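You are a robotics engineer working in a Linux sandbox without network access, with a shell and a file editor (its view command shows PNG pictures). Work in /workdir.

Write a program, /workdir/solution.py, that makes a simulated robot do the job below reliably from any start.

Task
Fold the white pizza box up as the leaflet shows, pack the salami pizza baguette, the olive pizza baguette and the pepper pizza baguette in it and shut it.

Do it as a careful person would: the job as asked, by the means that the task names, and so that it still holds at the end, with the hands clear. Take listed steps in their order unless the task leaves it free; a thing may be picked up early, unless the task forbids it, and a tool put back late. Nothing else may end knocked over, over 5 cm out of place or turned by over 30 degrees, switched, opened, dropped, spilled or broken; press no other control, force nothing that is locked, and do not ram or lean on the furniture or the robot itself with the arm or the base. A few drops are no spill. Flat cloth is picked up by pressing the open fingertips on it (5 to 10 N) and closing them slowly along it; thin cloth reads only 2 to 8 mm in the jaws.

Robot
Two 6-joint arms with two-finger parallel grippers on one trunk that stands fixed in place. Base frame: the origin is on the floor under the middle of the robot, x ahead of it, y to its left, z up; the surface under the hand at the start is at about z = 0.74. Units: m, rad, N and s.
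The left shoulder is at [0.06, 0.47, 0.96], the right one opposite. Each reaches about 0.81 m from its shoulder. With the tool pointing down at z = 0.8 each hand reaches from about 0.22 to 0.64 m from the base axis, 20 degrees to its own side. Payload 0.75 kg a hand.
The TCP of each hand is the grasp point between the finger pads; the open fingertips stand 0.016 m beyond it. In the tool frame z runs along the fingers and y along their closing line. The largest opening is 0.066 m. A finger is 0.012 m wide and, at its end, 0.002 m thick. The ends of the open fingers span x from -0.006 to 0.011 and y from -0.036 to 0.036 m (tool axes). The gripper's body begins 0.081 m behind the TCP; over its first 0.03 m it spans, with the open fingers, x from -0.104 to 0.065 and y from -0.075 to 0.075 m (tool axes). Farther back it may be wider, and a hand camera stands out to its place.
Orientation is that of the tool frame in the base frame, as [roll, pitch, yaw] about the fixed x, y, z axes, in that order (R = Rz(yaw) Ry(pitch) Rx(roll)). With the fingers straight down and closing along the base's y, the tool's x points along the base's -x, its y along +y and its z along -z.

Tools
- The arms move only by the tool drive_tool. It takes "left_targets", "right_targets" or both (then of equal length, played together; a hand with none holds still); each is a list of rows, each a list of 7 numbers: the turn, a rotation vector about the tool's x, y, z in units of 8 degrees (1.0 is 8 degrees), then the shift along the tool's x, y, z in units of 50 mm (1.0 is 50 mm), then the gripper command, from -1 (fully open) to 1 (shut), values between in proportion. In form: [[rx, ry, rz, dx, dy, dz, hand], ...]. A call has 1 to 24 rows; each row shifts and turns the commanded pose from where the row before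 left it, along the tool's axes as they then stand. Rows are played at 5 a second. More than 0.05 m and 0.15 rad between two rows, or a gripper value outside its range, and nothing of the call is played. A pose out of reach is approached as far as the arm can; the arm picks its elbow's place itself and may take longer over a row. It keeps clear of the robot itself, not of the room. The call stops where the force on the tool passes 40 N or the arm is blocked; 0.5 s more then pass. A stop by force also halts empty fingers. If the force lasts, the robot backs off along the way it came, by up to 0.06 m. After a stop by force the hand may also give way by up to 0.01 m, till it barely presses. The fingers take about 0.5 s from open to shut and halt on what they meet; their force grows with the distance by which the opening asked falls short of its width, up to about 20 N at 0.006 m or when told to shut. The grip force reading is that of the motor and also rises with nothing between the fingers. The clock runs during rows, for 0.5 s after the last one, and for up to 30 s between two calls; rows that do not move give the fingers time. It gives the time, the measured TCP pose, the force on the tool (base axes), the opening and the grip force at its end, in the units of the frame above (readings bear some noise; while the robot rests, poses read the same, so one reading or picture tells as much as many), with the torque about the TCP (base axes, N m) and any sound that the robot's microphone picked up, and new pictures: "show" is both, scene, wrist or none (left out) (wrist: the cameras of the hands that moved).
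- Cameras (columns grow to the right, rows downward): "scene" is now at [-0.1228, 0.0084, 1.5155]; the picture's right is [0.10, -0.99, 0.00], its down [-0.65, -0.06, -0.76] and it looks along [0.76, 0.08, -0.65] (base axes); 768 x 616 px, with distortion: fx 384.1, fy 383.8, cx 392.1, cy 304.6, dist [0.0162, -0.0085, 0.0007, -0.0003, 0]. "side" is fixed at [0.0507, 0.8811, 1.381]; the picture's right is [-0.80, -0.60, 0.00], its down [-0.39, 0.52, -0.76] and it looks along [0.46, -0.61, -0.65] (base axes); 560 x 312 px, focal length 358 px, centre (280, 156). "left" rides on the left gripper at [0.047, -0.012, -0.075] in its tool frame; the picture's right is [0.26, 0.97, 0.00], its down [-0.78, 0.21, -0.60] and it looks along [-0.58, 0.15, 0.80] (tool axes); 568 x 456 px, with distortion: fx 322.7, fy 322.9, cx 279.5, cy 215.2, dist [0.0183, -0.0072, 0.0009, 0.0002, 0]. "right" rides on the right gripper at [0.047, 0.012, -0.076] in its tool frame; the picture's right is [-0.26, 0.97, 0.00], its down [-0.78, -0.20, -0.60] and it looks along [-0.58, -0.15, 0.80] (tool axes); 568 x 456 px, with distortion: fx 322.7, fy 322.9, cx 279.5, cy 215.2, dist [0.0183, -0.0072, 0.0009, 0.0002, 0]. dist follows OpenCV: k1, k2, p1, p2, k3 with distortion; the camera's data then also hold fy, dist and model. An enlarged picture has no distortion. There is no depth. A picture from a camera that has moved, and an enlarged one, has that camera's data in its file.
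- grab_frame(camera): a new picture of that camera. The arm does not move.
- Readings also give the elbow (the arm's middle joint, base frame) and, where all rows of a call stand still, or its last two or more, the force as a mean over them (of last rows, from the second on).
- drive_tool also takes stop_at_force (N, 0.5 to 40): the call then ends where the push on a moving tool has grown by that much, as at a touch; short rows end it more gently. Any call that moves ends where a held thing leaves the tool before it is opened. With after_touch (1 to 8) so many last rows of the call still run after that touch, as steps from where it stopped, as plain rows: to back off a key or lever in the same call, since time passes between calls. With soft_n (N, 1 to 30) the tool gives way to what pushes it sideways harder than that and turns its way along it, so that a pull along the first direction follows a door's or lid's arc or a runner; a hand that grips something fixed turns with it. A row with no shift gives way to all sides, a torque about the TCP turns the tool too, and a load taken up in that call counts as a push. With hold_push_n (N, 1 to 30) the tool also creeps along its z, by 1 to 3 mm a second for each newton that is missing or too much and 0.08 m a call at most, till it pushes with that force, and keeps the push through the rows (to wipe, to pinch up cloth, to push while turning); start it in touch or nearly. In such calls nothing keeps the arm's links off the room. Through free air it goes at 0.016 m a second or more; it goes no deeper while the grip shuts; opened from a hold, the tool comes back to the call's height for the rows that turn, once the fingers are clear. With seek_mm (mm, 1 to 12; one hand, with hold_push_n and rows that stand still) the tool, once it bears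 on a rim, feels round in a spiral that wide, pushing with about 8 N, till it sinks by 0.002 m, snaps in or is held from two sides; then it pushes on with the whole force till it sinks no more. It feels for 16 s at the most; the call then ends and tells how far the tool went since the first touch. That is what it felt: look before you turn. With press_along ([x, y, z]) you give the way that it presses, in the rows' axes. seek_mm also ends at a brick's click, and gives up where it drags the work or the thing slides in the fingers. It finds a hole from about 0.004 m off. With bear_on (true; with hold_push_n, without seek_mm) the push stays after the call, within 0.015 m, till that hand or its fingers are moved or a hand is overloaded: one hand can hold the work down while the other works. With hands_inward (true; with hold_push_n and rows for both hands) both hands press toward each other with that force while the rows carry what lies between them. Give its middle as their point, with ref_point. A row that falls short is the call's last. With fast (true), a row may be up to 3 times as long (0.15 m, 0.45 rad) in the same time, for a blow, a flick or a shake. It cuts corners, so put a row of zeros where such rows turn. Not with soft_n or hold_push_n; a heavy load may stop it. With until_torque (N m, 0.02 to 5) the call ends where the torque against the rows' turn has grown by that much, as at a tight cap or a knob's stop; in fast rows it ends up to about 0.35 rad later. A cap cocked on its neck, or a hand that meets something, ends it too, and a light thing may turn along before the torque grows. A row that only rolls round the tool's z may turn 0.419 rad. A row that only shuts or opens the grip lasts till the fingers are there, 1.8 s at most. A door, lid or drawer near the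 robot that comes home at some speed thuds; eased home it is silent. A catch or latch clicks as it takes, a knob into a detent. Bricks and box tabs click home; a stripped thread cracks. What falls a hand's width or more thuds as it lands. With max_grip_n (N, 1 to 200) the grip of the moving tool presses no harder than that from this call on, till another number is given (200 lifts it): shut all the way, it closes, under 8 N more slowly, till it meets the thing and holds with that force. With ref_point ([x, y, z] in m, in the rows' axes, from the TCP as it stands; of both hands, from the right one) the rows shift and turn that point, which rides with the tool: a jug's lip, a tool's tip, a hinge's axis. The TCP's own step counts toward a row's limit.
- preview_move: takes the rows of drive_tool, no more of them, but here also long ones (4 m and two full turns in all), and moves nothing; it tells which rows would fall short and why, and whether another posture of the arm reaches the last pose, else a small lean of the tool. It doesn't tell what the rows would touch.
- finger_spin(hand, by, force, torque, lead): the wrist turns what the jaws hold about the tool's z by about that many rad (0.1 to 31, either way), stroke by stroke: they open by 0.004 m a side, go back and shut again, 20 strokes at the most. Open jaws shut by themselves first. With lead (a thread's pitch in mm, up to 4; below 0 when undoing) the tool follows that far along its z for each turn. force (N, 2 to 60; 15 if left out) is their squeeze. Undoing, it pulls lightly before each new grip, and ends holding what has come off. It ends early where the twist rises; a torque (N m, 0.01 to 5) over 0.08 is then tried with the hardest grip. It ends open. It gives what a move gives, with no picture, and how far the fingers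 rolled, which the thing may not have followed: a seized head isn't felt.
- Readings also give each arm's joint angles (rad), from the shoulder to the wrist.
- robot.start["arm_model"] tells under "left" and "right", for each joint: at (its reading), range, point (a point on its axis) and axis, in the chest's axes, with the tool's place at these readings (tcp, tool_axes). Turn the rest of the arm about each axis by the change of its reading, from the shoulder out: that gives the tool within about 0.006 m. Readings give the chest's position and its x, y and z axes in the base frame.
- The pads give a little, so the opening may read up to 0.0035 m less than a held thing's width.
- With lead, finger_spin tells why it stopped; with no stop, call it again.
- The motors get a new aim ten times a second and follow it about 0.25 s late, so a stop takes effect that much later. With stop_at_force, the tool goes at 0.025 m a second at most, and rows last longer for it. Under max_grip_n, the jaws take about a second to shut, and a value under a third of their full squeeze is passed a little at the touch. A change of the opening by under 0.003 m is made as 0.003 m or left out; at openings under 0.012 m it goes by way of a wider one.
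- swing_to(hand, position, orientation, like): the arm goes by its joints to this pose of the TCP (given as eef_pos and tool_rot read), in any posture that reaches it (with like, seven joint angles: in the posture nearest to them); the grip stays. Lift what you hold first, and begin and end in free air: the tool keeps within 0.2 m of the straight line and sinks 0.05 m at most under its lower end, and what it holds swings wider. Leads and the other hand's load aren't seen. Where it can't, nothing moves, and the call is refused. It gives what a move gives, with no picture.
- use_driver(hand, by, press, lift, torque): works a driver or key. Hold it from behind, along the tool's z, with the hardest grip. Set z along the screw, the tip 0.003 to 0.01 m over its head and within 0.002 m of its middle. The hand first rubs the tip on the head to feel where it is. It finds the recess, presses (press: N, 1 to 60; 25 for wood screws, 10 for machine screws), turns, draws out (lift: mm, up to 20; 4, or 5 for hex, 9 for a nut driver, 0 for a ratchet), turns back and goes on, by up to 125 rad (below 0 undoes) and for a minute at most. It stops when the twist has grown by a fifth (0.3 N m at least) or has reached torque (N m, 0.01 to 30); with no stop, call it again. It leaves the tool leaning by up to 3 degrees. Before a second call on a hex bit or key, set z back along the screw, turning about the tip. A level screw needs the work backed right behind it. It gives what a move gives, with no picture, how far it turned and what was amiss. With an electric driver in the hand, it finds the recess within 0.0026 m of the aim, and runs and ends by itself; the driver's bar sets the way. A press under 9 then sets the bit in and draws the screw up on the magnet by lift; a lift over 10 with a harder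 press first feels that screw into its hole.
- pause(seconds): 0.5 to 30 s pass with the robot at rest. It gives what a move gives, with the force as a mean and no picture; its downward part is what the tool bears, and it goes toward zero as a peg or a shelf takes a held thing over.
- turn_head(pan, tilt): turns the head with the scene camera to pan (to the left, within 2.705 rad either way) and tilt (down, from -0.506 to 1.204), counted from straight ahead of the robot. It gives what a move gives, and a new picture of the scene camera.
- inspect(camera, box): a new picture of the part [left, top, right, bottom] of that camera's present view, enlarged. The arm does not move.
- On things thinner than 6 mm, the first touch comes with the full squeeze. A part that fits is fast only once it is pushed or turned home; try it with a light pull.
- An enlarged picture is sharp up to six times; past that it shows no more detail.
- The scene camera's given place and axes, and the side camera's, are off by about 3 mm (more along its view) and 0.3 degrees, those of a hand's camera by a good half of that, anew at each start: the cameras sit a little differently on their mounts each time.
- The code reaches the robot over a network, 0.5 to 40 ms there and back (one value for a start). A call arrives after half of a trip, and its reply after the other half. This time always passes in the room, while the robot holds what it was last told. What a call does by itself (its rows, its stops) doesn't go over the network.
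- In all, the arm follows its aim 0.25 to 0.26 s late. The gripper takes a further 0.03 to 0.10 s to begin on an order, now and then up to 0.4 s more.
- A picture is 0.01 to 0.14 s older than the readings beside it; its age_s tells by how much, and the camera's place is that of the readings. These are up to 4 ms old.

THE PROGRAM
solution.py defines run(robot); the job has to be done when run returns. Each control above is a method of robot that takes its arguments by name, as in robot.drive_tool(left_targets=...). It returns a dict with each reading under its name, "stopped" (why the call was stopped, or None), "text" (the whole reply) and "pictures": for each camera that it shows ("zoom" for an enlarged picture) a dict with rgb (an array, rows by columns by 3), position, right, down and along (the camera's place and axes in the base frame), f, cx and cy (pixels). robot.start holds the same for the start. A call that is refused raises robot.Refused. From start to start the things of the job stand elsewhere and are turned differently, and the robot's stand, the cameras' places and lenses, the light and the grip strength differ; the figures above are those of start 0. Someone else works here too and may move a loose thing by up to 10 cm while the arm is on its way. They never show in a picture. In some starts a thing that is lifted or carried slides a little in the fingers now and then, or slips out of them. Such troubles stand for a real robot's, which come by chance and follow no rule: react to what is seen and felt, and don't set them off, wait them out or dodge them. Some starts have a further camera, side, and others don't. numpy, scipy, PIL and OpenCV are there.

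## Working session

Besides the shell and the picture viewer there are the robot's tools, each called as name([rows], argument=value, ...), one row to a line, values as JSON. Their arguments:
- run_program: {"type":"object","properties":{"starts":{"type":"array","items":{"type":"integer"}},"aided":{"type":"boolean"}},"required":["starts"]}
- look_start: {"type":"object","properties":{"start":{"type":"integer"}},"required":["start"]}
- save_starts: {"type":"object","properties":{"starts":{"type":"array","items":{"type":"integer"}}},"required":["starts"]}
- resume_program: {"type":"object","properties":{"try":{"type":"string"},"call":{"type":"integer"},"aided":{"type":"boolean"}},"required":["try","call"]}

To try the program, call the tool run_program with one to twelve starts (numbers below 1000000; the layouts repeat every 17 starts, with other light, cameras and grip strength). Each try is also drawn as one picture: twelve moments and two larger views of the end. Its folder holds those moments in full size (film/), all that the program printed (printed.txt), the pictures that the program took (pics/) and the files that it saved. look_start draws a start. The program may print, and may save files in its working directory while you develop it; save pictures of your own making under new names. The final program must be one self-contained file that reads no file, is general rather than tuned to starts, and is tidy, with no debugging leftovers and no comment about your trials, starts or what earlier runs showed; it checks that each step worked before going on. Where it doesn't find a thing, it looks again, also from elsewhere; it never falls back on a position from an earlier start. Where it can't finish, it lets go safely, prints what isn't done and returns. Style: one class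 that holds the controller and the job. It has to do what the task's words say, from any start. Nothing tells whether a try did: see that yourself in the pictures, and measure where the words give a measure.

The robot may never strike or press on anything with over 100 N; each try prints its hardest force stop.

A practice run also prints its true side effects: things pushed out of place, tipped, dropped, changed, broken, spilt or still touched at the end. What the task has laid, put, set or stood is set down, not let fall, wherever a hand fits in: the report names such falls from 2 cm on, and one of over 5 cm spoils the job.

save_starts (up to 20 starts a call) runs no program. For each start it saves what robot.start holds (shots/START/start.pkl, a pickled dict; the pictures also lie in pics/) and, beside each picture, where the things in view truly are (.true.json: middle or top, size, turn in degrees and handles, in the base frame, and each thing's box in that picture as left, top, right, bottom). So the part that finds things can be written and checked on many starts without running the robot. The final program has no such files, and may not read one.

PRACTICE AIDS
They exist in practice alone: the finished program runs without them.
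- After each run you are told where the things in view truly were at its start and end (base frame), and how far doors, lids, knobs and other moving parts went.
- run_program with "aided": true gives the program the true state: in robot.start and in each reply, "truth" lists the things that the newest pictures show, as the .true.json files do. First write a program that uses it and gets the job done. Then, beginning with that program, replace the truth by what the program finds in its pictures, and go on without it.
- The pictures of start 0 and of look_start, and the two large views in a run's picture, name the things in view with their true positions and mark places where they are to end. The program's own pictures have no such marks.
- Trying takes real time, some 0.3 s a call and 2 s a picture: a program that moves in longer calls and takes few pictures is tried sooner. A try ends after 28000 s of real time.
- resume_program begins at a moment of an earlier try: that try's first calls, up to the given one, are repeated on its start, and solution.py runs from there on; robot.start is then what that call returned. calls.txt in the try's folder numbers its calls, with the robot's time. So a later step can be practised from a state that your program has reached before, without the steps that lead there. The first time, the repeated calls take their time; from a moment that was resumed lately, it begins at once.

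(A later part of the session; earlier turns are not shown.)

```bash
cd /workdir; cut -c1-230 runs/062_start2/log.txt
```

```text
   0     0  == 0 survey the table
   0     0  survey
   2     5     . l 17 at [-168.9  402.9  305.2] off [ 1.1 -0.  -4.6] 1.0° w 65.9/66 F [7. 3. 4.] 
   5    12     . r 27 at [-168.2 -802.   302.4] off [ 1.8  0.9 -7.3] 1.3° w 65.9/66 F [ 7. -4.  3.] 
   5    12   find_box
   7    13    LOOK ok 1.00 (0.9s) box [463. 284.] -2.2 err [2.6 2.2] 0.8 | 
   8    13    LOOK ok 0.99 (0.2s) box [462. 283.] -2.2 err [1.4 1.9] 0.8 | 
   9    13   TABLE edge 0.294 free [0.013, 0.699]
  10    13   FOOD salami [ 543. -107.] 88 err [7. 0.] 1 | pepper [383. -87.] 84 err [ 6. -1.] 1 | olive [463. -97.] 84 err [7. 0.] -1 | tray [459. -96.] -4
  11    20     . l 20 at [-83.1  80.7  76.1] off [-3.1  0.7 -3.9] 0.9° w 65.9/66 F [-10.   2.   1.] 
  12    20   LOOK ok 0.99 (0.2s) box [462. 283.] -2.2 err [1.1 2. ] 0.5 | 
  13    20   HAND left ok 0.97 (1.3s) tip moved [0.7 1.8 0.4] joints [-0.3 -0.1 -0.   0.3 -0.2 -1.2] base [-0.4  0.8  0.2]
  15    28     . l 27 at [ -3.4 -78.1  73.2] off [-3.4  1.9 -6.8] 0.8° w 65.9/66 F [-1.  1. -4.] 
  16    28   LOOK ok 0.99 (0.2s) box [462. 283.] -2.3 err [1.2 1.5] 0.4 | 
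  17    28   HAND left ok 0.94 (1.4s) tip moved [ 0.4 -0.8  0.8] joints [-0.3 -0.1 -0.   0.1 -0.3 -1.3] base [-0.5  0.5  0.5]
  19    36     . l 26 at [-163.2  315.4  306.5] off [ 1.9 -0.1 -4.6] 1.3° w 65.9/66 F [7. 3. 2.] 
  21    42     . r 28 at [ -52.1 -202.   142.5] off [-2.1 -2.  -7.5] 1.1° w 65.9/66 F [ -6. -11.   1.] 
  22    42   LOOK ok 0.99 (0.2s) box [462. 283.] -2.2 err [1.3 2. ] 0.5 | 
  23    42   HAND right ok 0.96 (1.5s) tip moved [-1.4  4.9 -1.1] joints [ 1.2  0.1  0.  -1.9 -0.2 -5.3] base [ 6.6 -0.6 -0.2]
  24    46     . r 10 at [ -61.9 -123.    69.4] off [ -1.9  -3.  -10.6] 1.1° w 65.9/66 F [-12. -16.   2.] 
  25    46   LOOK ok 0.97 (0.1s) box [462. 283.] -2.3 err [1.2 1.4] 0.4 | 
  26    46   HAND right ok 0.83 (1.4s) tip moved [1.5 0.7 1.7] joints [ 1.   0.  -0.  -1.2  0.1 -6.1] base [ 6.5  0.3 -0.4]
  28    56     . r 33 at [-108.  -889.1  303.8] off [ 1.   1.  -5.7] 1.2° w 65.9/66 F [ 8. -3.  2.] 
  29    57  CHECKPOINT 1 call 29
  29    57  == 1 raise the near side wall
  29    57  start_near_side
  29    57   -- -1 square the blank to the table's edge
  29    57   drag_blank [424. 243.]
  29    57    approach left [-20.  85.  11.]
  30    61       . l 16 at [-23.5  87.6  60.7] off [-3.5  2.6 -5.3] 1.0° w 60.1/60 F [2. 1. 4.] 
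  31    61     LOOK ok 0.99 (0.2s) box [462. 282.] -2.3 err [1.  1.2] 0.4 | 
  32    61     HAND left ok 1.00 (1.1s) tip moved [ 0.2 -0.7 -0.1] joints [-0.1 -0.1 -0.1  0.  -0.2 -1.2] base [-0.2  0.4  0.4]
  33    63       . l 1 at [-24.7  86.5  59. ] off [-4.7  1.5 -7. ] 1.1° w 60.1/60 F [10. -4. -2.] 
  34    64       . l 5 at [-25.   88.3   4.9] off [-5.   3.3 -6.1] 0.8° w 60.1/60 F [ 2. -1.  5.] 
  35    65       . l 1 at [-25.7  87.6   5.2] off [-5.7  2.6 -5.8] 1.1° w 60.1/60 F [-2.  1. -3.] 
  36    66       . l 1 at [-23.2  84.5   7.5] off [-3.2 -0.5 -3.5] 0.6° w 60.1/60 F [-2.  1. -4.] 
  37    66       . l 1 at [-18.5  83.9  10. ] off [ 1.5 -1.1 -1. ] 0.2° w 60.1/60 F [-1.  0. -5.] 
  37    66    press_down left 8
  38    68       . l 6 at [-11.2  82.8   4.7] off [ 8.8 -2.2 -6.3] 1.9° w 60.1/60 F [-3.  0.  4.] hold_push_n
  38    68    carry [424. 243.]
  39    70       . l 7 at [-39.3  43.4   4.6] off [20.4  0.6 -6.4] 3.5° w 60.6/60 F [12.  2. 11.] hold_push_n
  40    71      . l 2 at [-14.   84.3  36.4] off [  6.   -0.7 -24.6] 0.8° w 60.1/60 F [ 6. -2. -4.] 
  42    76      . l 18 at [-113.4  361.7  306.7] off [ 0.2  0.4 -4.3] 1.0° w 60.1/60 F [ 0. -1. -6.] 
  43    76    LOOK ok 1.00 (0.1s) box [435. 248.] -1.0 err [0.6 1. ] 0.0 | 
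  43    76   drag_blank [424. 243.]
  43    76    approach left [-20.  85.  11.]
  44    80       . l 17 at [-23.4  87.   62.4] off [-3.4  2.  -3.6] 0.9° w 60.1/60 F [ 2. -1.  3.] 
  45    80     LOOK ok 0.99 (0.1s) box [435. 248.] -1.0 err [1.  1.1] 0.2 | 
  46    80     HAND left ok 1.00 (1.1s) tip moved [0.1 0.2 0.1] joints [-0.1 -0.1 -0.   0.  -0.2 -1.2] base [-0.1  0.5  0.5]
  47    82       . l 1 at [-24.5  87.4  60.3] off [-4.5  2.4 -5.7] 1.2° w 60.1/60 F [-0.  1.  4.] 
  48    84       . l 5 at [-23.5  86.4   7.1] off [-3.5  1.4 -3.9] 0.9° w 60.1/60 F [ 4. -0.  4.] 
  49    84       . l 1 at [-21.7  86.1   6.4] off [-1.7  1.1 -4.6] 0.5° w 60.1/60 F [-0. -1. -3.] 
  50    85       . l 1 at [-21.2  85.8   7.9] off [-1.2  0.8 -3.1] 0.3° w 60.1/60 F [-0. -1. -6.] 
  51    86       . l 1 at [-21.2  85.5   9.6] off [-1.2  0.5 -1.4] 0.3° w 60.1/60 F [-1.  0. -6.] 
  51    86    press_down left 8
  52    88       . l 6 at [-15.4  83.1   4.6] off [ 4.6 -1.9 -6.4] 1.4° w 60.1/60 F [-5.  3.  8.] hold_push_n
  52    88    carry [424. 243.]
  53    88       . l 2 at [-17.1  79.4   4.7] off [14.9  0.5 -6.3] 2.6° w 59.2/60 F [10.  2. 11.] hold_push_n
  54    90      . l 2 at [-18.4  83.9  40.6] off [  1.6  -1.1 -20.4] 0.6° w 60.1/60 F [ 6. -2. -6.] 
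  56    94      . l 18 at [-114.1  363.2  305. ] off [-0.5  1.7 -6. ] 1.1° w 60.1/60 F [-1. -1. -5.] 
  57    94    LOOK ok 0.99 (0.1s) box [432. 245.] -0.7 err [0.8 1.2] 0.3 | 
  57    94   approach left [-129.    5.   -2.] [-129.    5.   63.]
  58   100      . l 24 at [-130.4    8.3   57.8] off [-1.2  3.2 -4.9] 0.7° w 60.1/60 F [ 1. -2.  4.] 
  59   100    LOOK ok 1.00 (0.1s) box [432. 245.] -0.7 err [0.9 1.2] 0.4 | 
  60   100    HAND left ok 1.00 (1.0s) tip moved [-2.2  0.3 -0.6] joints [ 0.   0.1  0.2  0.  -0.8 -1.1] base [-0.3  1.3  2.1]
  61   102      . l 1 at [-130.7    8.2   57.6] off [-1.6  3.1 -5.2] 0.7° w 60.1/60 F [-4.  6.  2.] 
  62   104      . l 6 at [-130.2    7.2   -6.2] off [-1.   2.1 -3.9] 0.6° w 60.1/60 F [-4.  3.  4.] 
  63   104      . l 1 at [-130.5    6.7   -6.2] off [-1.3  1.6 -3.9] 0.6° w 60.2/60 F [-2.  4. -1.] 
  64   105      . l 1 at [-130.3    6.4   -6.2] off [-1.1  1.3 -3.9] 0.7° w 60.1/60 F [ 3. -3. -6.] 
  65   106      . l 1 at [-128.5    5.    -1.4] off [ 0.7 -0.   0.9] 0.4° w 60.1/60 F [ 4. -7. -5.] 
  65   106   press_down left 6
  66   107      . l 6 at [-125.4    2.2   -7.1] off [ 3.8 -2.9 -4.9] 1.7° w 59.9/60 F [-1.  0.  4.] hold_push_n
  67   115     . l 6 at [-120.8    1.3   -5.8] off [ 4.6 -3.7 -4.9] 1.8° w 51.7/44 F [-2.  2.  9.] hold_push_n max_grip_n
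  68   119     . l 16 at [-115.6    1.9   18.8] off [ 4.6 -3.1 -6.5] 3.0° w 44.2/44 F [-4.  1. 15.] hold_push_n
  69   121     . l 8 at [-129.8    6.1   48.6] off [ -3.    1.1 -19.4] 0.5° w 65.7/66 F [ 6. -5. -3.] max_grip_n
  72   128     . l 26 at [-122.9  359.7  307.2] off [ 1.7  0.8 -3.1] 1.2° w 65.7/66 F [-6. -3. -4.] 
  73   128   LOOK ok 0.99 (0.3s) box [435. 247.] -0.5 err [0.9 0.9] 0.5 |NS 31/? 
  73   128  crease_side near
  73   128   approach left [-132.    3.    5.]
  74   133      . l 22 at [-132.7    5.5   56.9] off [-0.8  2.1 -3.2] 1.2° w 50.5/50 F [ 2. -2.  4.] 
  75   133    LOOK ok 0.99 (0.1s) box [435. 247.] -0.5 err [0.8 1.1] 0.3 |NS 31/32 
  76   133    HAND left ok 0.94 (1.0s) tip moved [-0.2 -0.5  0.1] joints [-0.   0.2  0.   0.  -0.7 -1.2] base [-1.   1.2  2.1]
  77   135      . l 1 at [-134.5    5.6   55.2] off [-2.6  2.2 -4.9] 1.3° w 50.5/50 F [ 2. -1.  4.] 
  78   137      . l 5 at [-133.5    5.5    4.8] off [-1.7  2.1 -0.3] 0.8° w 50.4/50 F [ 0.  1. 12.] 
  79   138      . l 1 at [-131.6    2.9    4.6] off [ 0.3 -0.5 -0.5] 0.3° w 50.5/50 F [ 2. -1.  2.] 
  80   141     . l 15 at [-105.1    2.4   27.1] off [-0.1 -1.  -1.9] 0.6° w 2.2/0 F [-8.  3.  9.] 
  80   141   crease left 90 144 86 30
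  81   144      . l 14 at [-85.5   2.5  19. ] off [-1.2 -0.9 -0.7] 0.5° w 2.7/0 F [-9.  3. 14.] 
  85   180      . l 15 at [-106.7    3.7   27.1] off [ 1.7  0.3 -3.8] 0.4° w 2.0/0 F [ 8. -5. -1.] 
  85   180   carry [402. 243.]
  86   181      . l 5 at [-140.4   -1.1   27.3] off [ 1.5  0.8 -3.7] 0.4° w 2.0/0 F [ 7. -5. -0.] 
  86   181   let_go left
  87   183      . l 3 at [-107.1    4.1   27.3] off [ 1.4  0.7 -3.6] 0.4° w 26.0/26 F [ 2. -2. -0.] max_grip_n
  88   184      . l 3 at [-113.2    5.2   85. ] off [-0.6  1.9 -5.8] 0.7° w 26.0/26 F [-2.  1. -6.] 
  89   189     . l 22 at [-89.2 363.1 304.9] off [ 1.1  0.3 -5.8] 1.1° w 29.0/30 F [-1.  0. -6.] 
  90   189   LOOK ok 0.94 (0.3s) box [404. 243.] -0.4 err [1. 1.] 0.6 |NS 85/? 
  91   191  CHECKPOINT 2 call 91
  91   191  == 2 raise the far side wall
  91   191  start_far_side
  91   191   approach right [-107. -128.   19.]
  93   200      . r 39 at [-108.8 -173.2   46.5] off [-0.4 -1.9 -6.8] 0.9° w 39.1/40 F [-4. -8.  4.] 
  94   200    LOOK ok 0.91 (0.2s) box [403. 243.] -0.4 err [0.6 1. ] 0.1 |NS 85/85 
  95   200    HAND right ok 1.00 (1.5s) tip moved [0.4 0.2 0.8] joints [ 0.6  0.1 -0.1 -0.8  0.1 -6.5] base [3.4 1.5 0.3]
  96   203      . r 1 at [-109.7 -173.3   45.9] off [-1.2 -1.9 -7.5] 0.8° w 39.1/40 F [-5. -6.  4.] 
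  97   204      . r 5 at [-108.6 -131.2   10.9] off [-1.4 -3.2 -8.6] 1.1° w 39.1/40 F [-5. -9.  6.] 
  98   205      . r 1 at [-108.7 -129.8   11.8] off [-1.6 -1.8 -7.7] 1.0° w 39.1/40 F [ 0.  0. -3.] 
  99   206      . r 1 at [-108.5 -130.2   11.2] off [-1.3 -2.2 -8.3] 0.7° w 39.1/40 F [ 4.  8. -7.] 
 100   206      . r 1 at [-109.3 -130.4   15.7] off [-2.1 -2.4 -3.8] 0.7° w 39.1/40 F [ 1.  5. -6.] 
 100   206   pinch right
 101   208      . r 5 at [-108.7 -129.4   17.7] off [-1.6 -1.4 -1.7] 0.5° w 2.0/0 F [ 2.  6. -1.] 
 101   208   approach left [118.  40.  11.]
 102   213      . l 20 at [114.2  40.8  56.2] off [-3.8  0.8 -9.8] 1.1° w 0.0/0 F [-9.  4.  2.] 
 103   213    LOOK ok 0.97 (0.2s) box [403. 244.] -0.6 err [1.  0.9] 0.2 |NS 88/87 
 104   213    HAND left ok 1.00 (1.4s) tip moved [-0.1 -0.2  0. ] joints [ 0.   0.2 -0.   0.1 -0.7 -1.2] base [-0.8  1.4  2.1]
 105   216      . l 1 at [115.7  41.1  56.3] off [-2.3  1.1 -9.7] 0.8° w 0.0/0 F [-8.  3.  1.] 
 106   217      . l 5 at [112.3  41.3   3.4] off [-5.7  1.3 -7.6] 1.3° w 0.0/0 F [-1.  0.  5.] 
 107   218      . l 1 at [117.7  40.2   6.3] off [-0.3  0.2 -4.7] 0.4° w 0.0/0 F [-6.  3. -3.] 
 108   218      . l 1 at [117.6  40.4   6.3] off [-0.4  0.4 -4.7] 0.4° w 0.0/0 F [11. -5. -4.] 
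 109   219      . l 1 at [115.3  41.4   8.7] off [-2.7  1.4 -2.3] 0.4° w 0.0/0 F [12. -6. -4.] 
 109   219   press_down left 12
 110   221      . l 6 at [121.6  39.2   3.2] off [ 3.6 -0.8 -7.8] 1.6° w 0.0/0 F [-0. -1. 10.] hold_push_n bear_on
 112   228     . r 31 at [ -78.4 -128.9  116. ] off [ 3.  -0.9 -0.1] 0.3° w 2.0/0 F [4. 4. 2.] 
 113   229     . l 3 at [135.5  40.8  34.7] off [ -2.5   0.8 -36.3] 0.3° w 0.0/0 F [-2.  0. -4.] 
 114   232     . r 11 at [-106.5 -126.4   24.5] off [0.6 1.6 5. ] 0.6° w 2.0/0 F [-3. -7.  5.] 
 117   240     . l 25 at [-96.1 359.2 307.1] off [-1.1 -1.8 -3.7] 1.2° w 28.6/30 F [-1.  0.  1.] 
 118   240   LOOK ok 0.80 (0.4s) box [410. 248.] -1.7 err [3.2 2.4] 0.2 |NS 89/84 FS 13/20 NW 5/0 FWi -4/? 
 118   240  crease_side far
 118   240   approach left [138.   2.   4.]
 119   245      . l 23 at [133.1   3.7  48.9] off [-4.5  1.5 -9.6] 1.1° w 49.6/50 F [-12.   6.   2.] 
 120   245    LOOK ok 0.81 (0.1s) box [409. 247.] -1.5 err [2.7 1.2] 0.4 |NS 88/85 FS 14/20 NW 5/? FWi -3/2 
 121   245    HAND left ok 0.80 (1.1s) tip moved [ 0.8  0.8 -0.2] joints [-0.2  0.2  0.1 -0.  -0.9 -1.4] base [-1.   0.1  2.4]
 122   247      . l 1 at [134.6   2.3  48.7] off [-3.1  0.1 -9.8] 0.7° w 49.6/50 F [14. -6. -5.] 
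 123   249      . l 5 at [132.1   3.5   2.6] off [-5.5  1.2 -0.9] 0.7° w 50.4/50 F [ 0.  0. 14.] 
 124   250      . l 1 at [133.4   2.8   2.4] off [-4.3  0.6 -1.1] 0.6° w 51.0/50 F [-16.   8.  14.] 
 125   250      . l 1 at [134.9   1.9   2.4] off [-2.7 -0.4 -1.1] 0.6° w 51.0/50 F [-16.   6.  15.] 
 126   251      . l 1 at [136.5   1.    3.4] off [-1.2 -1.2 -0.1] 0.1° w 50.4/50 F [-10.   2.   2.] 
 127   254     . l 15 at [111.    7.9  40.1] off [ 6.   5.7 -1.4] 1.0° w 4.3/0 F [15. -2.  4.] 
 127   254   crease left 90 144 86 30
 128   258      . l 14 at [77.5  1.8 27.9] off [ 3.3 -0.4  0.9] 0.5° w 2.7/0 F [ 3.  0. 15.] 
 132   293      . l 15 at [110.8   0.2  40.9] off [ 1.6 -2.  -2.5] 0.8° w 2.0/0 F [-11.   3.  12.] 
 132   293   let_go left
 133   295      . l 3 at [110.8   0.2  40.9] off [ 1.5 -2.  -2.5] 0.7° w 26.0/26 F [-1. -1.  0.] max_grip_n
 134   296      . l 3 at [114.5   3.8  88.1] off [  1.1   1.6 -15.1] 1.0° w 26.0/26 F [-2.  0. -4.] 
 134   296   let_go right
 135   297      . r 3 at [-109.  -132.3   17.2] off [ 0.9  0.7 -2.2] 0.6° w 26.0/26 F [-1. -3.  1.] max_grip_n
 136   298      . r 3 at [-110.9 -179.9   56.8] off [-0.4  0.3  0.4] 0.3° w 26.0/26 F [ 5.  8. -6.] 
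 138   306     . r 34 at [ -70.6 -850.3  303.3] off [ 1.4  0.2 -6.8] 1.8° w 29.0/30 F [ 7. -3.  1.] 
 139   311     . l 22 at [-107.2  357.5  307.7] off [ 0.1  1.4 -2.9] 0.8° w 29.0/30 F [8. 3. 3.] 
 140   311   LOOK ok 0.84 (0.3s) box [409. 244.] -1.9 err [1.1 1. ] 0.1 |NS 85/? FS -5/? FB 1/-11!! NW 4/0 
 140   311  start_far_side
 140   311   approach right [-107. -128.   19.]
 142   321      . r 39 at [-109.9 -172.3   50.3] off [-1.3 -1.  -3. ] 0.4° w 37.9/40 F [-0. -1.  3.] 
 143   321    LOOK ok 0.82 (0.2s) box [409. 244.] -1.9 err [1.5 1. ] 0.3 |NS 85/85 FS -5/86!! FB -11/? FF 5/-10!! 
 144   321    HAND right ok 0.84 (1.2s) tip moved [-0.2  0.1  0.2] joints [ 0.5  0.1 -0.1 -0.7  0.  -6.7] base [2.2 2.2 0.8]
 145   323      . r 1 at [-111.2 -174.4   46.1] off [-2.7 -3.1 -7.2] 1.2° w 37.9/40 F [-4. -4.  4.] 
 146   325      . r 5 at [-108.9 -131.9   11. ] off [-1.7 -3.9 -8.5] 1.3° w 37.9/40 F [-3. -9.  5.] 
 147   326      . r 1 at [-107.9 -129.4   13.1] off [-0.7 -1.4 -6.4] 0.9° w 37.9/40 F [ 0. -1. -2.] 
 148   326      . r 1 at [-108.2 -129.1   14. ] off [-0.9 -1.1 -5.5] 0.4° w 37.9/40 F [ 4.  8. -5.] 
 149   327      . r 1 at [-108.6 -129.3   14.1] off [-1.4 -1.3 -5.4] 0.4° w 37.9/40 F [ 3.  9. -8.] 
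 149   327   pinch right
 150   329      . r 5 at [-109.1 -130.    14.4] off [-1.9 -2.  -5.1] 0.6° w 2.0/0 F [ 1.  4. -1.] 
 150   329  crease_side far
 150   329   approach left [93.  6. 29.]
 151   334      . l 21 at [89.4  7.7 76.5] off [-3.6  1.8 -7.4] 0.9° w 50.0/50 F [-11.   5.   2.] 
 152   334    LOOK ok 0.98 (0.2s) box [409. 244.] -2.0 err [2.  1.2] 0.2 |NS 88/87 FS 86/86 FB -11/-11 FF -9/-10 
 153   334    HAND left ok 0.96 (1.0s) tip moved [-0.4 -0.2 -0. ] joints [-0.2  0.2  0.  -0.  -0.8 -1.3] base [-1.2  0.2  2. ]
 154   336      . l 1 at [89.   7.4 76. ] off [-4.   1.5 -7.9] 1.1° w 50.0/50 F [-12.   5.   1.] 
 155   338      . l 5 at [87.9  8.  20.9] off [-5.1  2.1 -8. ] 1.1° w 50.0/50 F [ 1. -1.  3.] 
 156   339      . l 1 at [88.   8.3 21.4] off [-5.   2.4 -7.5] 1.1° w 50.0/50 F [-2.  1. -4.] 
 157   339      . l 1 at [91.6  7.5 24.1] off [-1.4  1.6 -4.8] 0.6° w 50.0/50 F [-1.  1. -5.] 
 158   340      . l 1 at [93.5  6.2 29.5] off [0.5 0.3 0.6] 0.1° w 50.0/50 F [ 2. -2. -4.] 
 159   344     . l 15 at [104.5   7.3  28.7] off [-0.5  1.4 -0.3] 0.3° w 2.0/0 F [10. -4. -4.] 
 159   344   crease left 90 144 86 30
 160   347      . l 14 at [85.3  5.5 20.5] off [ 1.1 -0.4  0.8] 0.4° w 2.2/0 F [ 3. -2.  4.] 
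 164   382      . l 15 at [108.    6.5  30.4] off [-0.4  0.7 -0.6] 0.4° w 2.0/0 F [-12.   4.   2.] 
 164   382   let_go left
 165   384      . l 3 at [107.7   6.8  30.5] off [-0.7  0.9 -0.5] 0.5° w 26.0/26 F [ 1. -0.  1.] max_grip_n
 166   385      . l 3 at [111.9   8.5  90. ] off [-0.7  2.6 -0.8] 0.5° w 26.0/26 F [-2.  0. -5.] 
 166   385   let_go right
 167   387      . r 3 at [-107.1 -128.6   25. ] off [-0.1  0.   5.6] 0.6° w 26.0/26 F [ 3.  3. -2.] max_grip_n
 168   388      . r 3 at [-108.9 -174.5   53.3] off [-0.5  1.4 -3.1] 0.2° w 26.0/26 F [ 5.  8. -6.] 
 170   397     . r 39 at [ -68.6 -847.5  305.5] off [-1.9  1.3 -5.1] 1.1° w 29.0/30 F [-1.  0.  2.] 
 171   402     . l 23 at [-110.2  356.7  306.3] off [ 0.9 -0.7 -4.3] 1.0° w 29.0/30 F [7. 4. 3.] 
 172   402   LOOK ok 0.91 (0.4s) box [408. 247.] -1.4 err [0.2 0.8] 0.6 |NS 85/? FS 85/? FB -11/-11 FF -10/? 
 173   403  CHECKPOINT 3 call 173
 173   403  == 3 set the near side wall upright
```

```bash
cd /workdir && sed -n 1,110p core.py | cut -c1-260
```

```text
import numpy as np, cv2, kin
from scipy.spatial.transform import Rotation as Rot
from boxm import *
np.set_printoptions(precision=1,suppress=True,linewidth=170)
DOWN=np.diag([-1.,1,-1])
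def Rz(a): return Rot.from_euler('z',a,degrees=True).as_matrix()
def Ry(a): return Rot.from_euler('y',a,degrees=True).as_matrix()
def Rx(a): return Rot.from_euler('x',a,degrees=True).as_matrix()
def sind(a): return np.sin(np.radians(a))
def cosd(a): return np.cos(np.radians(a))
def V(*a): return np.array(a,float)
def grip(w): return float(np.clip(1-2*w/0.066,-1,1))
def rotvec(R): return Rot.from_matrix(R).as_rotvec()
def rotmat(w): return Rot.from_rotvec(w).as_matrix()
LO=V(-3.0,-1.75,0.2,-3.0,0.05,-3.0);HI=V(3.0,1.21,3.0,3.0,2.17,3.0)
def lagmodel(q,way):
    d=kin.L1*np.sin(q[1]+kin.A1)+kin.L2*np.sin(q[1]+q[2])-0.42
    return np.radians(V(0,-0.42-3.6*d,0.15+1.9*d,0,-0.15-1.3*d,0)+way*V(0.15,0.95+2.1*d,0.45,0.25,0.3,0.2))
SHORT={'left side':'LS','right side':'RS','left front ear':'LF','right front ear':'RF','left back ear':'LB','right back ear':'RB','front wall':'FW','wall top':'WT','inner wall':'IW','back wall':'BW','lid':'LID','left lid wing':'LW','right lid wing':'RW','lid f
TIP=V(0.002,0,0.016)
def finger(sg,w,back=0.,out=0.): return V(0.002,sg*(w/2+out),0.016-back)
class Abort(Exception): pass
class Arm:
    def __init__(a,job,h):
        a.job=job;a.h=h;a.way=np.zeros(6);a.bias=(np.zeros(3),np.eye(3));a.extra=np.zeros(6);a.lost=False
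        a.w=a.width;a.sync()
    def read(a,k): return a.job.now[a.h+'_'+k]
    @property
    def width(a): return a.read('grip_width')
    @property
    def joints(a): return np.delete(a.read('joint angles'),2)
    def reading(a): return np.array(a.read('eef_pos')),Rot.from_euler('xyz',a.read('tool_rot')).as_matrix()
    def sync(a): a.sent=a.reading();a.aim=a.reading();a.q=a.solve(*a.aim,check=False);a.ext=a.q.copy();a.way=np.zeros(6);a.extra=np.zeros(6);a.lead=np.zeros(6);a.lost=False
    def solve(a,p,R,check=True):
        q=kin.ik(a.h,p,R)
        if check and (q is None or (q<LO).any() or (q>HI).any()): raise Abort('out of reach %s %s %s'%(a.h,p*1000,q if q is None else np.degrees(q)))
        return q
    # box frame <-> read frame
    def toread(a,P,Q,pt):
        j=a.job;R=j.B@Q;return j.c+j.B@np.array(P)-R@pt-a.bias[0],a.bias[1].T@R
    def frombox(a,pose,pt=TIP):
        j=a.job;R=a.bias[1]@pose[1];return j.B.T@(pose[0]+a.bias[0]+R@pt-j.c),j.B.T@R
    def at(a,pt=TIP): return a.frombox(a.reading(),pt)
    def aimed(a,pt=TIP): return a.frombox(a.aim,pt)
    def line(a,keys,pt=TIP,step=0.025,astep=5.5):
        """keys: (P,Q,w) in the box frame -> read poses"""
        (p,R),w0=a.aimed(pt),a.w;out=[]
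        for P,Q,w in keys:
            P=p if P is None else np.array(P,float);Q=R if Q is None else Q;w=w0 if w is None else w
            v=rotvec(R.T@Q);n=int(max(1,np.ceil(np.linalg.norm(P-p)/step),np.ceil(np.degrees(np.linalg.norm(v))/astep)))
            out+=[(*a.toread(p+(P-p)*k/n,R@rotmat(v*k/n),pt),w0+(w-w0)*k/n) for k in range(1,n+1)]
            p,R,w0=P,Q,w
        return out
    def rows(a,poses,lead=True):
        out=[]
        for p,R,w in poses:
            q=a.solve(p,R);d=q-a.ext
            if lead is True:
                flip=(d*a.way<=0)&(np.abs(d)>np.radians(0.06));a.way=np.where(flip,np.sign(d),a.way);a.ext=np.where(d*a.way>0,q,a.ext)
                a.lead=lagmodel(q,a.way)+a.extra
            else: a.ext=q
            a.q=q;a.aim=(p,R);a.w=w
            P,Q=kin.fk(a.h,q+a.lead)
            p0,R0=a.sent;v=rotvec(R0.T@Q);n=int(max(1,np.ceil(np.linalg.norm(P-p0)/0.049),np.ceil(np.linalg.norm(v)/0.148)))
            for k in range(n): out.append([float(x) for x in (*(v/n/np.radians(8)),*((R0@rotmat(v*k/n)).T@(P-p0)/n/0.05),grip(w))])
            a.sent=(P,Q)
        return out
    def play(a,poses,lead=True,**kw):
        for p,R,w in poses: a.solve(p,R)
        rows=a.rows(poses,lead);j=a.job
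        for i in range(0,len(rows),24):
            k=dict(kw)
            if i+24<len(rows): k.pop('show',None)
            j.take(j.r.drive_tool(**{a.h+'_targets':rows[i:i+24]},**k))
            if j.now['stopped']: a.sync();return False
            if 'out of reach' in j.now['text']: raise Abort('short')
        return True
    def path(a,keys,pt=TIP,step=0.025,astep=5.5,**kw): return a.play(a.line(keys,pt,step,astep),**kw)
    def go(a,P=None,Q=None,w=None,**kw): return a.path([(P,Q,w)],**kw)
    def shift(a,d,w=None,**kw): return a.go(a.aimed()[0]+d,None,w,**kw)
    def err(a):
        p,R=a.reading();return a.job.B.T@(p+R@TIP-a.aim[0]-a.aim[1]@TIP)
    def free(a,P=None,Q=None,w=None,pt=TIP,via=(),tol=0.0015,atol=0.6,tries=3,**kw):
        if a.lost: a.resync()
        poses=a.line(list(via)+[(P,Q,w)],pt)
        if len(poses)>1:
            (p,R,_),(p1,R1,w1)=poses[-2:];v=rotvec(R.T@R1)
            poses[-1:]=[(p+(p1-p)*k,R@rotmat(v*k),w1) for k in (.6,.88,1)]
        if len(poses)>6: a.extra*=0
        es=[]
        if not a.play(poses,**kw): raise Abort('stopped')
        for k in range(tries+1):
            ang=np.degrees(np.linalg.norm(rotvec(a.reading()[1].T@a.aim[1])));es.append(np.r_[a.err()*1000,ang])
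            if k==tries or np.linalg.norm(a.err())<tol and ang<atol: break
            e=a.q-a.solve(*a.reading(),check=False);e=np.where(np.abs(e)>np.radians(0.07),e,0)
            back=e*a.way<0
            a.extra=np.clip(a.extra+np.where(back,-0.3*np.sign(e)*np.abs(lagmodel(a.q,1)-lagmodel(a.q,0)),0.9*e),-0.025,0.025)
            a.way=np.where(e!=0,np.sign(e),a.way);a.ext=a.q.copy();a.play(a.still(1))
        if a.job.verbose: a.job.log('   free',*es)
    def resync(a):
        j=a.job;p,R=a.reading()
        j.take(j.r.swing_to(hand=a.h,position=[float(x) for x in p],orientation=[float(x) for x in a.read('tool_rot')],like=a.read('joint angles')));a.sync()
    def press(a,pt,depth=0.006,z0=None):
        """lower until the aim lies `depth` under where the tool rests"""
        for k in range(5):
            e=a.err()[2]
            if k and abs(e-depth)<0.0012: break
            a.shift(V(0,0,-(depth-e)) if k or z0 is None else V(0,0,z0-depth-a.aimed(pt)[0][2]),step=0.004)
    def push(a,poses,force,way=(0,0,-1),**kw):
        u=a.sent[1].T@a.job.B@np.array(way,float)
```

```bash
cd /workdir && grep -v "^ *[0-9]* *[0-9]* *\. " runs/062_start12/log.txt | cut -c1-330 | tail -22; grep -B3 -A3 text runs/062_start12/log.txt | cut -c1-200| head -30;  sed -n '/== 1/,$p' runs/062_start7/log.txt | grep -v " \. . 1 at" | cut -c1-170 | head -44; grep -E "LOOK|HAND|TABLE|FOOD" runs/062_start10/log.txt | cut -c1-200
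```

```text
  50    97     HAND left ok 0.95 (1.0s) tip moved [-0.1 -0.1 -0. ] joints [ 0.1 -0.1  0.5  0.   2.4  2.7] base [7.7 1.2 0.9]
  55   103    press_down left 8
  56   104    carry [420.  87.]
  61   112    LOOK ok 0.99 (0.1s) box [422.  77.] -2.0 err [-3.3  1.3] 0.0 | 
  61   112   approach left [-129.   60.   -2.] [-129.   60.   63.]
  64   119    LOOK ok 0.99 (0.1s) box [422.  77.] -1.9 err [-3.1  1.5] 0.2 | 
  65   119    HAND left ok 0.98 (0.9s) tip moved [-0.4 -0.2 -0.1] joints [ 0.1 -0.1  0.4  0.   2.4  2.7] base [7.5 1.4 1. ]
  67   122      text: None ["left hand out of reach, approached as far as the arm can: row 3 (row 3: the arm would meet the robot's body; short by 0.008 m and 0.0 rad)"]
  67   122  MISS the arm was stopped: out of reach < play < play < follow < arrive < approach < start_near_side < raise_near_side
  67   122  back_off
  72   132   find_box
  74   133    LOOK ok 1.00 (3.9s) box [422.  77.] -1.9 err [-2.6  1.3] 0.1 |IW 4/? unseen ['NB', 'NF', 'NS', 'IW', 'WT']
  75   133    LOOK ok 0.99 (1.1s) box [422.  77.] -2.0 err [-3.2  1.3] 0.0 |WT 4/? unseen ['NB', 'NF', 'NS', 'IW', 'WT']
  75   133  start_near_side
  75   133   -- -1 square the blank to the table's edge
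  75   133   approach left [-129.   60.   -2.] [-129.   60.   63.]
  78   145    LOOK ok 0.99 (1.1s) box [422.  77.] -1.9 err [-3.   1.5] 0.2 |WT 3/0 unseen ['NB', 'NF', 'NS', 'IW', 'WT']
  79   145    HAND left ok 0.98 (1.0s) tip moved [-0.2  0.   0. ] joints [ 0.1 -0.1  0.4  0.   2.3  2.7] base [7.7 1.6 1.1]
  81   149      text: None ["left hand out of reach, approached as far as the arm can: row 3 (row 3: the arm would meet the robot's body; short by 0.01 m and 0.0 rad)"]
  81   149  MISS the arm was stopped: out of reach < play < play < follow < arrive < approach < start_near_side < raise_near_side
  81   149  back_off
  82   149      film true box [425.  76.] -2.2 
  64   119    LOOK ok 0.99 (0.1s) box [422.  77.] -1.9 err [-3.1  1.5] 0.2 | 
  65   119    HAND left ok 0.98 (0.9s) tip moved [-0.4 -0.2 -0.1] joints [ 0.1 -0.1  0.4  0.   2.4  2.7] base [7.5 1.4 1. ]
  66   121      . l 1 at [-129.9   63.2   59.2] off [-0.7  3.2 -3.5] 1.1° w 60.1/60 F [-4.  8.  2.] 
  67   122      text: None ["left hand out of reach, approached as far as the arm can: row 3 (row 3: the arm would meet the robot's body; short by 0.008 m and 0.0 rad)"]
  67   122      . l 6 at [-131.1   64.3   15. ] off [0. 0. 0.] 0.0° w 60.1/60 F [ 1. -3.  4.] 
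  67   122  MISS the arm was stopped: out of reach < play < play < follow < arrive < approach < start_near_side < raise_near_side
  67   122  back_off
--
  78   145    LOOK ok 0.99 (1.1s) box [422.  77.] -1.9 err [-3.   1.5] 0.2 |WT 3/0 unseen ['NB', 'NF', 'NS', 'IW', 'WT']
  79   145    HAND left ok 0.98 (1.0s) tip moved [-0.2  0.   0. ] joints [ 0.1 -0.1  0.4  0.   2.3  2.7] base [7.7 1.6 1.1]
  80   148      . l 1 at [-129.8   63.2   55.8] off [-0.6  3.2 -7. ] 1.2° w 60.1/60 F [ 0. -1.  3.] 
  81   149      text: None ["left hand out of reach, approached as far as the arm can: row 3 (row 3: the arm would meet the robot's body; short by 0.01 m and 0.0 rad)"]
  81   149      . l 6 at [-130.5   64.1   17. ] off [0. 0. 0.] 0.0° w 60.1/60 F [ 2. -1.  4.] 
  81   149  MISS the arm was stopped: out of reach < play < play < follow < arrive < approach < start_near_side < raise_near_side
  81   149  back_off
  31    60  == 1 raise the near side wall
  31    60  start_near_side
  31    60   -- -1 square the blank to the table's edge
  31    60   drag_blank [472. 283.]
  31    60    approach left [-20.  85.  11.]
  32    64       . l 17 at [-25.9  85.   57.9] off [-5.9 -0.  -8.1] 1.2° w 60.1/60 F [-10.   2.   3.] 
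  33    64     LOOK ok 0.99 (0.2s) box [519. 276.] -15.6 err [-2.8 -1.7] 0.2 | 
  34    64     HAND left ok 0.96 (1.3s) tip moved [-0.1 -0.2 -0.3] joints [ 0.1  0.   0.  -0.3  0.6  3.2] base [-0.4 -1.4 -0. ]
  36    68       . l 5 at [-26.8  82.9   3. ] off [-6.8 -2.1 -8. ] 1.2° w 60.1/60 F [1. 1. 4.] 
  39    70    press_down left 8
  40    72       . l 6 at [-10.8  85.9  11.8] off [9.2 0.9 0.8] 2.3° w 60.1/60 F [1. 1. 3.] hold_push_n
  40    72    carry [472. 283.]
  41    74       . l 8 at [-66.8  73.5   3.5] off [22.4  3.3 -7.5] 4.4° w 60.1/60 F [14. -2. 10.] hold_push_n
  42    75      . l 2 at [-15.3  83.8  30.3] off [  4.7  -1.2 -30.7] 0.8° w 60.1/60 F [ 8. -2. -6.] 
  44    80      . l 17 at [-164.7  319.9  302.2] off [ 0.2  1.8 -7.2] 1.0° w 60.1/60 F [ 2.  0. -5.] 
  45    80    LOOK FAIL 0.12 (0.1s) box [472. 283.] 0.0 err [-6.7  3.9] 13.7 | 
  46    80    LOOK ok 0.99 (0.5s) box [476. 277.] -13.6 err [-2.3 -1.9] 0.1 | 
  46    80   drag_blank [472. 283.]
  46    80    approach left [-20.  85.  11.]
  47    85       . l 16 at [-22.6  84.5  60.6] off [-2.6 -0.5 -5.4] 0.7° w 60.1/60 F [-7.  2.  3.] 
  48    85     LOOK ok 0.98 (0.1s) box [476. 277.] -13.7 err [-2.7 -2. ] 0.2 | 
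  49    85     HAND left ok 0.98 (1.0s) tip moved [-0.  -0.2 -0.1] joints [ 0.   0.1  0.  -0.3  0.7  3.1] base [-0.4 -1.7  0. ]
  51    88       . l 5 at [-25.4  83.9   4.8] off [-5.4 -1.1 -6.2] 0.7° w 60.1/60 F [ 2. -1.  4.] 
  54    90    press_down left 8
  55    92       . l 6 at [-14.1  85.2   5. ] off [ 5.9  0.2 -6. ] 1.3° w 60.1/60 F [-8.  2.  3.] hold_push_n
  55    92    carry [472. 283.]
  56    94       . l 7 at [-24.   85.    3.2] off [20.8  2.2 -7.8] 4.0° w 59.8/60 F [15. -2. 11.] hold_push_n
  57    95      . l 2 at [-16.3  84.4  30.8] off [  3.7  -0.6 -30.2] 0.8° w 60.1/60 F [ 8. -2. -6.] 
  59   100      . l 17 at [-164.6  317.9  302. ] off [ 0.3 -0.2 -7.4] 1.2° w 60.1/60 F [ 2.  0. -5.] 
  60   100    LOOK FAIL 0.12 (0.1s) box [472. 283.] 0.0 err [8.3 2.4] 13.3 | 
  61   100    LOOK ok 0.99 (0.5s) box [462. 279.] -12.9 err [-2.  -1.7] 0.4 | 
  61   100   drag_blank [472. 283.]
  61   100    approach left [-20.  85.  11.]
  62   104       . l 16 at [-22.2  85.6  62.2] off [-2.2  0.6 -3.8] 0.4° w 60.1/60 F [-5.  1.  2.] 
  63   104     LOOK ok 0.99 (0.1s) box [461. 278.] -12.9 err [-2.8 -1.9] 0.2 | 
  64   104     HAND left ok 0.98 (1.0s) tip moved [-0.  -0.1 -0. ] joints [ 0.   0.1 -0.  -0.3  0.7  3.1] base [-0.5 -1.9  0.1]
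  66   108       . l 5 at [-25.7  83.2   5.1] off [-5.7 -1.8 -5.9] 0.8° w 60.1/60 F [ 0. -1.  4.] 
  69   110    press_down left 8
  70   112       . l 6 at [-12.4  85.2   5.5] off [ 7.6  0.2 -5.5] 1.8° w 60.1/60 F [-3.  1.  4.] hold_push_n
  70   112    carry [472. 283.]
  71   114       . l 7 at [-10.6  86.    3.1] off [18.4  1.2 -7.9] 3.6° w 59.8/60 F [13. -2.  8.] hold_push_n
  72   115      . l 2 at [-15.7  85.   34.2] off [  4.3   0.  -26.8] 0.7° w 60.1/60 F [ 8. -3. -4.] 
  74   120      . l 17 at [-164.8  318.8  302.7] off [ 0.2  1.  -6.7] 1.3° w 60.1/60 F [ 2.  0. -5.] 
  75   120    LOOK FAIL 0.15 (0.1s) box [472. 283.] 0.0 err [13.1  1.6] 13.0 | 
   7    14    LOOK ok 0.99 (0.8s) box [467. 335.] -4.5 err [1. 4.] 0.0 | 
   8    14    LOOK ok 0.99 (0.2s) box [466. 334.] -4.5 err [-0.4  3.2] 0.1 | 
   9    14   TABLE edge 0.294 free [0.1, 0.8]
  10    14   FOOD salami [561.  -6.] 104 err [5. 0.] 1 | pepper [401. -28.] 100 err [3. 1.] 1 | olive [481. -16.] 100 err [4. 2.] -1 | tray [477. -17.] 10
  12    19   LOOK ok 0.99 (0.1s) box [466. 334.] -4.5 err [-0.4  3.1] 0.1 | 
  13    19   HAND left ok 0.90 (1.4s) tip moved [-13.7  -0.7 -11.5] joints [ 0.8 -0.1  0.  -4.8 -1.7 -1.5] base [-3.9 -1.9 -0.2]
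  15    24   LOOK ok 0.99 (0.1s) box [466. 334.] -4.5 err [-0.5  3.6] 0.1 | 
  16    24   HAND left ok 0.99 (1.1s) tip moved [-2.5 -0.9  0. ] joints [ 0.9 -0.2  0.1 -4.6 -1.7 -1.4] base [-6.1 -1.5 -0.1]
  19    32   LOOK ok 0.99 (0.2s) box [466. 334.] -4.5 err [-0.1  3.3] 0.1 | 
  20    32   HAND left ok 0.93 (1.5s) tip moved [-0.7 -3.4 -0.7] joints [ 1.1  0.1 -0.3 -4.3 -1.9 -1.2] base [-7.6 -1.3 -0.4]
  24    47   LOOK ok 0.99 (0.2s) box [466. 334.] -4.5 err [0.3 3.1] 0.0 | 
  25    47   HAND right ok 0.96 (1.5s) tip moved [ 4.6 -7.6 -3.4] joints [-0.7 -0.   0.1  2.8  1.2 -2.7] base [ 4.1 -2.6  0.2]
  30    61     LOOK ok 0.99 (0.2s) box [466. 335.] -4.5 err [-0.3  3.8] 0.1 | 
  31    61     HAND left ok 0.98 (1.4s) tip moved [ 0.  -0.7 -0.7] joints [ 1.2  0.2 -0.4 -4.3 -1.9 -1.2] base [-8.3 -0.9 -0.5]
  42    76    LOOK ok 0.99 (0.2s) box [430. 333.] -3.2 err [0.2 4.1] 0.3 | 
  44    80     LOOK ok 0.98 (0.2s) box [430. 333.] -3.2 err [0.  3.7] 0.2 | 
  45    80     HAND left ok 0.98 (1.3s) tip moved [ 0.  -0.2 -0.1] joints [ 1.2  0.3 -0.5 -4.3 -1.9 -1.3] base [-8.5 -1.  -0.5]
  56    94    LOOK ok 0.99 (0.1s) box [427. 333.] -2.9 err [-0.2  4.1] 0.1 | 
  58    99    LOOK ok 0.99 (0.1s) box [427. 333.] -2.8 err [-0.2  4.2] 0.1 | 
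  59    99    HAND left ok 0.98 (0.9s) tip moved [-1.3 -0.3  0.1] joints [ 1.2  0.5 -0.3 -4.3 -2.3 -1.3] base [-8.4 -1.2  1.2]
  72   126   LOOK ok 0.99 (0.3s) box [434. 334.] -2.7 err [0.1 4. ] 0.1 |NS 26/27 
  74   131    LOOK ok 0.99 (0.1s) box [434. 334.] -2.7 err [-0.1  3.9] 0.1 |NS 26/27 
  75   131    HAND left ok 0.92 (1.1s) tip moved [-0.6 -0.5 -0.2] joints [ 1.2  0.5 -0.4 -4.3 -2.2 -1.2] base [-9.1 -1.2  0.8]
  91   188   LOOK ok 0.95 (0.3s) box [406. 330.] -1.5 err [-0.6  3.9] 0.3 |NS 82/83 
  95   199    LOOK ok 0.88 (0.2s) box [406. 330.] -1.5 err [-0.3  4. ] 0.2 |NS 82/83 
  96   199    HAND right ok 0.71 (1.3s) tip moved [ 3.2 -1.9 -1.8] joints [-0.9  0.1  0.6  3.   0.5 -2.9] base [ 4.2 -1.6  2.1]
 104   210    LOOK ok 0.88 (0.2s) box [409. 330.] -1.0 err [1. 4.] 0.2 |NS 85/85 
 105   210    HAND left ok 1.00 (1.4s) tip moved [ 0.2 -0.  -0.1] joints [ 1.3  0.6 -0.4 -4.3 -2.2 -1.2] base [-8.8 -1.   0.8]
 118   236   LOOK ok 0.87 (0.4s) box [412. 333.] -1.3 err [1.6 4.4] 0.0 |NS 85/85 FS 14/18 NW 4/0 
 120   241    LOOK ok 0.86 (0.2s) box [412. 333.] -1.3 err [1.7 4.3] 0.1 |NS 85/85 FS 15/18 NW 4/? 
 121   241    HAND left ok 0.82 (1.1s) tip moved [0.7 0.5 0.1] joints [ 1.2  0.5 -0.3 -4.3 -2.3 -1.3] base [-8.5 -1.5  1. ]
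 140   308   LOOK ok 0.90 (0.4s) box [415. 332.] -0.8 err [0.5 3.9] 0.1 |NS 84/84 FS 86/? NW 3/0 
```

```bash
cd /workdir && grep -h "free" runs/05[5-9]*/log.txt runs/060*/log.txt | head -30 | cut -c1-150; sed -n 1,40p kin.py | cut -c1-200
```

```text
import numpy as np
from scipy.spatial.transform import Rotation as Rot
def rot(axis,a):
    c,s=np.cos(a),np.sin(a)
    return {0:np.array([[1,0,0],[0,c,-s],[0,s,c]]),1:np.array([[c,0,s],[0,1,0],[-s,0,c]]),2:np.array([[c,-s,0],[s,c,0],[0,0,1]])}[axis]
L1,A1,L2,L3=0.30585,0.1958,0.300,0.1997
SH={'left':np.array([0.06,0.47,0.96]),'right':np.array([0.06,-0.47,0.96])}
SG={'left':-1,'right':1}
T0=np.array([[0,0,1],[0,1,0],[-1,0,0.]])  # tool axes in the hand link: z forward, x down
def frames(h,q):
    s=SG[h]; q=[q[0],q[1],q[3],q[4],q[5],q[6]] if len(q)==7 else q
    R0=rot(2,s*q[0]);R1=R0@rot(1,q[1]+A1-np.pi/2);e=SH[h]+R1[:,0]*L1
    R2=R0@rot(1,q[1]+q[2]-np.pi/2);w=e+R2[:,0]*L2
    R3=R2@rot(0,s*q[3]);R4=R3@rot(1,q[4]);R5=R4@rot(0,s*q[5])
    p=w+R5[:,0]*L3
    axes=[np.array([0,0,s*1.]),R0[:,1],R0[:,1],s*R2[:,0],R3[:,1],s*R4[:,0]]
    pts=[SH[h],SH[h],e,w,w,w]
    return p,R5@T0,np.array(axes),np.array(pts)
def fk(h,q): return frames(h,q)[:2]
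def jac(h,q):
    p,R,a,o=frames(h,q); return np.vstack([np.cross(a,p-o).T,a.T])
def ik(h,p,R,flip=False):
    s=SG[h];w=np.array(p)-L3*R[:,2]-SH[h];r=np.hypot(w[0],w[1]);d=np.linalg.norm(w)
    if d>L1+L2: return None
    hd=np.arctan2(w[1],w[0]);el=np.arctan2(w[2],r)
    up=el+np.arccos((L1*L1+d*d-L2*L2)/(2*L1*d));fo=el-np.arccos((L2*L2+d*d-L1*L1)/(2*L2*d))
    q1=np.pi/2-up-A1;q2=-fo+np.pi/2-q1
    M=(rot(2,hd)@rot(1,-fo)).T@R@T0.T
    b=np.arccos(np.clip(M[0,0],-1,1));a=np.arctan2(M[1,0],-M[2,0]);c=np.arctan2(M[0,1],M[0,2])
    if flip: b=-b;a=(a+2*np.pi)%(2*np.pi)-np.pi;c=(c+2*np.pi)%(2*np.pi)-np.pi
    return np.array([s*hd,q1,q2,s*a,b,s*c])
if __name__=='__main__':
    for h,q,p,r in [('left',[0.478, 0.215, 0.0, 1.522, 0.0, 1.417, 0.476],[0.429, 0.2788, 0.9911],[3.135, -0.01, 3.141]),('right',[0.874, 1.148, 0.0, 0.461, 0.517, 1.475, 0.852],[0.3761, 0.0612, 0.843
        P,R=fk(h,q);Q=Rot.from_euler('xyz',r).as_matrix();print(P-p,Rot.from_matrix(R@Q.T).as_rotvec(),ik(h,p,Q))
```

```bash
cd /workdir && grep -l "free" runs/*/log.txt | tail -5; grep -h " free " $(grep -l " free " runs/*/log.txt | tail -3) | head -24 | cut -c1-150; grep -n "def state" -A8 core.py | head -20; grep -n "verbose" *.py | head
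```

```text
runs/016_start2/log.txt
runs/062_start10/log.txt
runs/062_start12/log.txt
runs/062_start2/log.txt
runs/062_start7/log.txt
   9    14   TABLE edge 0.290 free [-0.207, 0.497]
   9    13   TABLE edge 0.294 free [0.013, 0.699]
   8    12   TABLE edge 0.342 free [0.049, 0.747]
144:    def state(s):
145-        b=s.T['white pizza box'];d=s.B.T@(np.array(b['centre'])-s.c)*1000
146-        a=' '.join('%s %.0f'%(v,s.ang(k)) for k,v in SHORT.items() if 'white pizza box '+k in s.seen and abs(s.ang(k))>0.5)
147-        return 'box %.0f %.0f %.0f y%.0f t%.0f %s'%(*d,b['yaw'],b['tilt'],a)
148-    def zoom(s,P=(0,0,0.03),half=80,cam='scene'):
149-        u,v=project(s.cam[cam],s.c+s.B@np.array(P));H,W=(616,768) if cam=='scene' else (456,568)
150-        u=np.clip(u,half,W-half);v=np.clip(v,half*.8,H-half*.8)
151-        return s.take(s.r.inspect(camera=cam,box=[int(u-half),int(v-half*.8),int(u+half),int(v+half*.8)]))['pictures']['zoom']
152-    def head(s,pan,tilt): s.take(s.r.turn_head(pan=pan,tilt=tilt))
core.py:99:        if a.job.verbose: a.job.log('   free',*es)
core.py:128:    verbose=False
```

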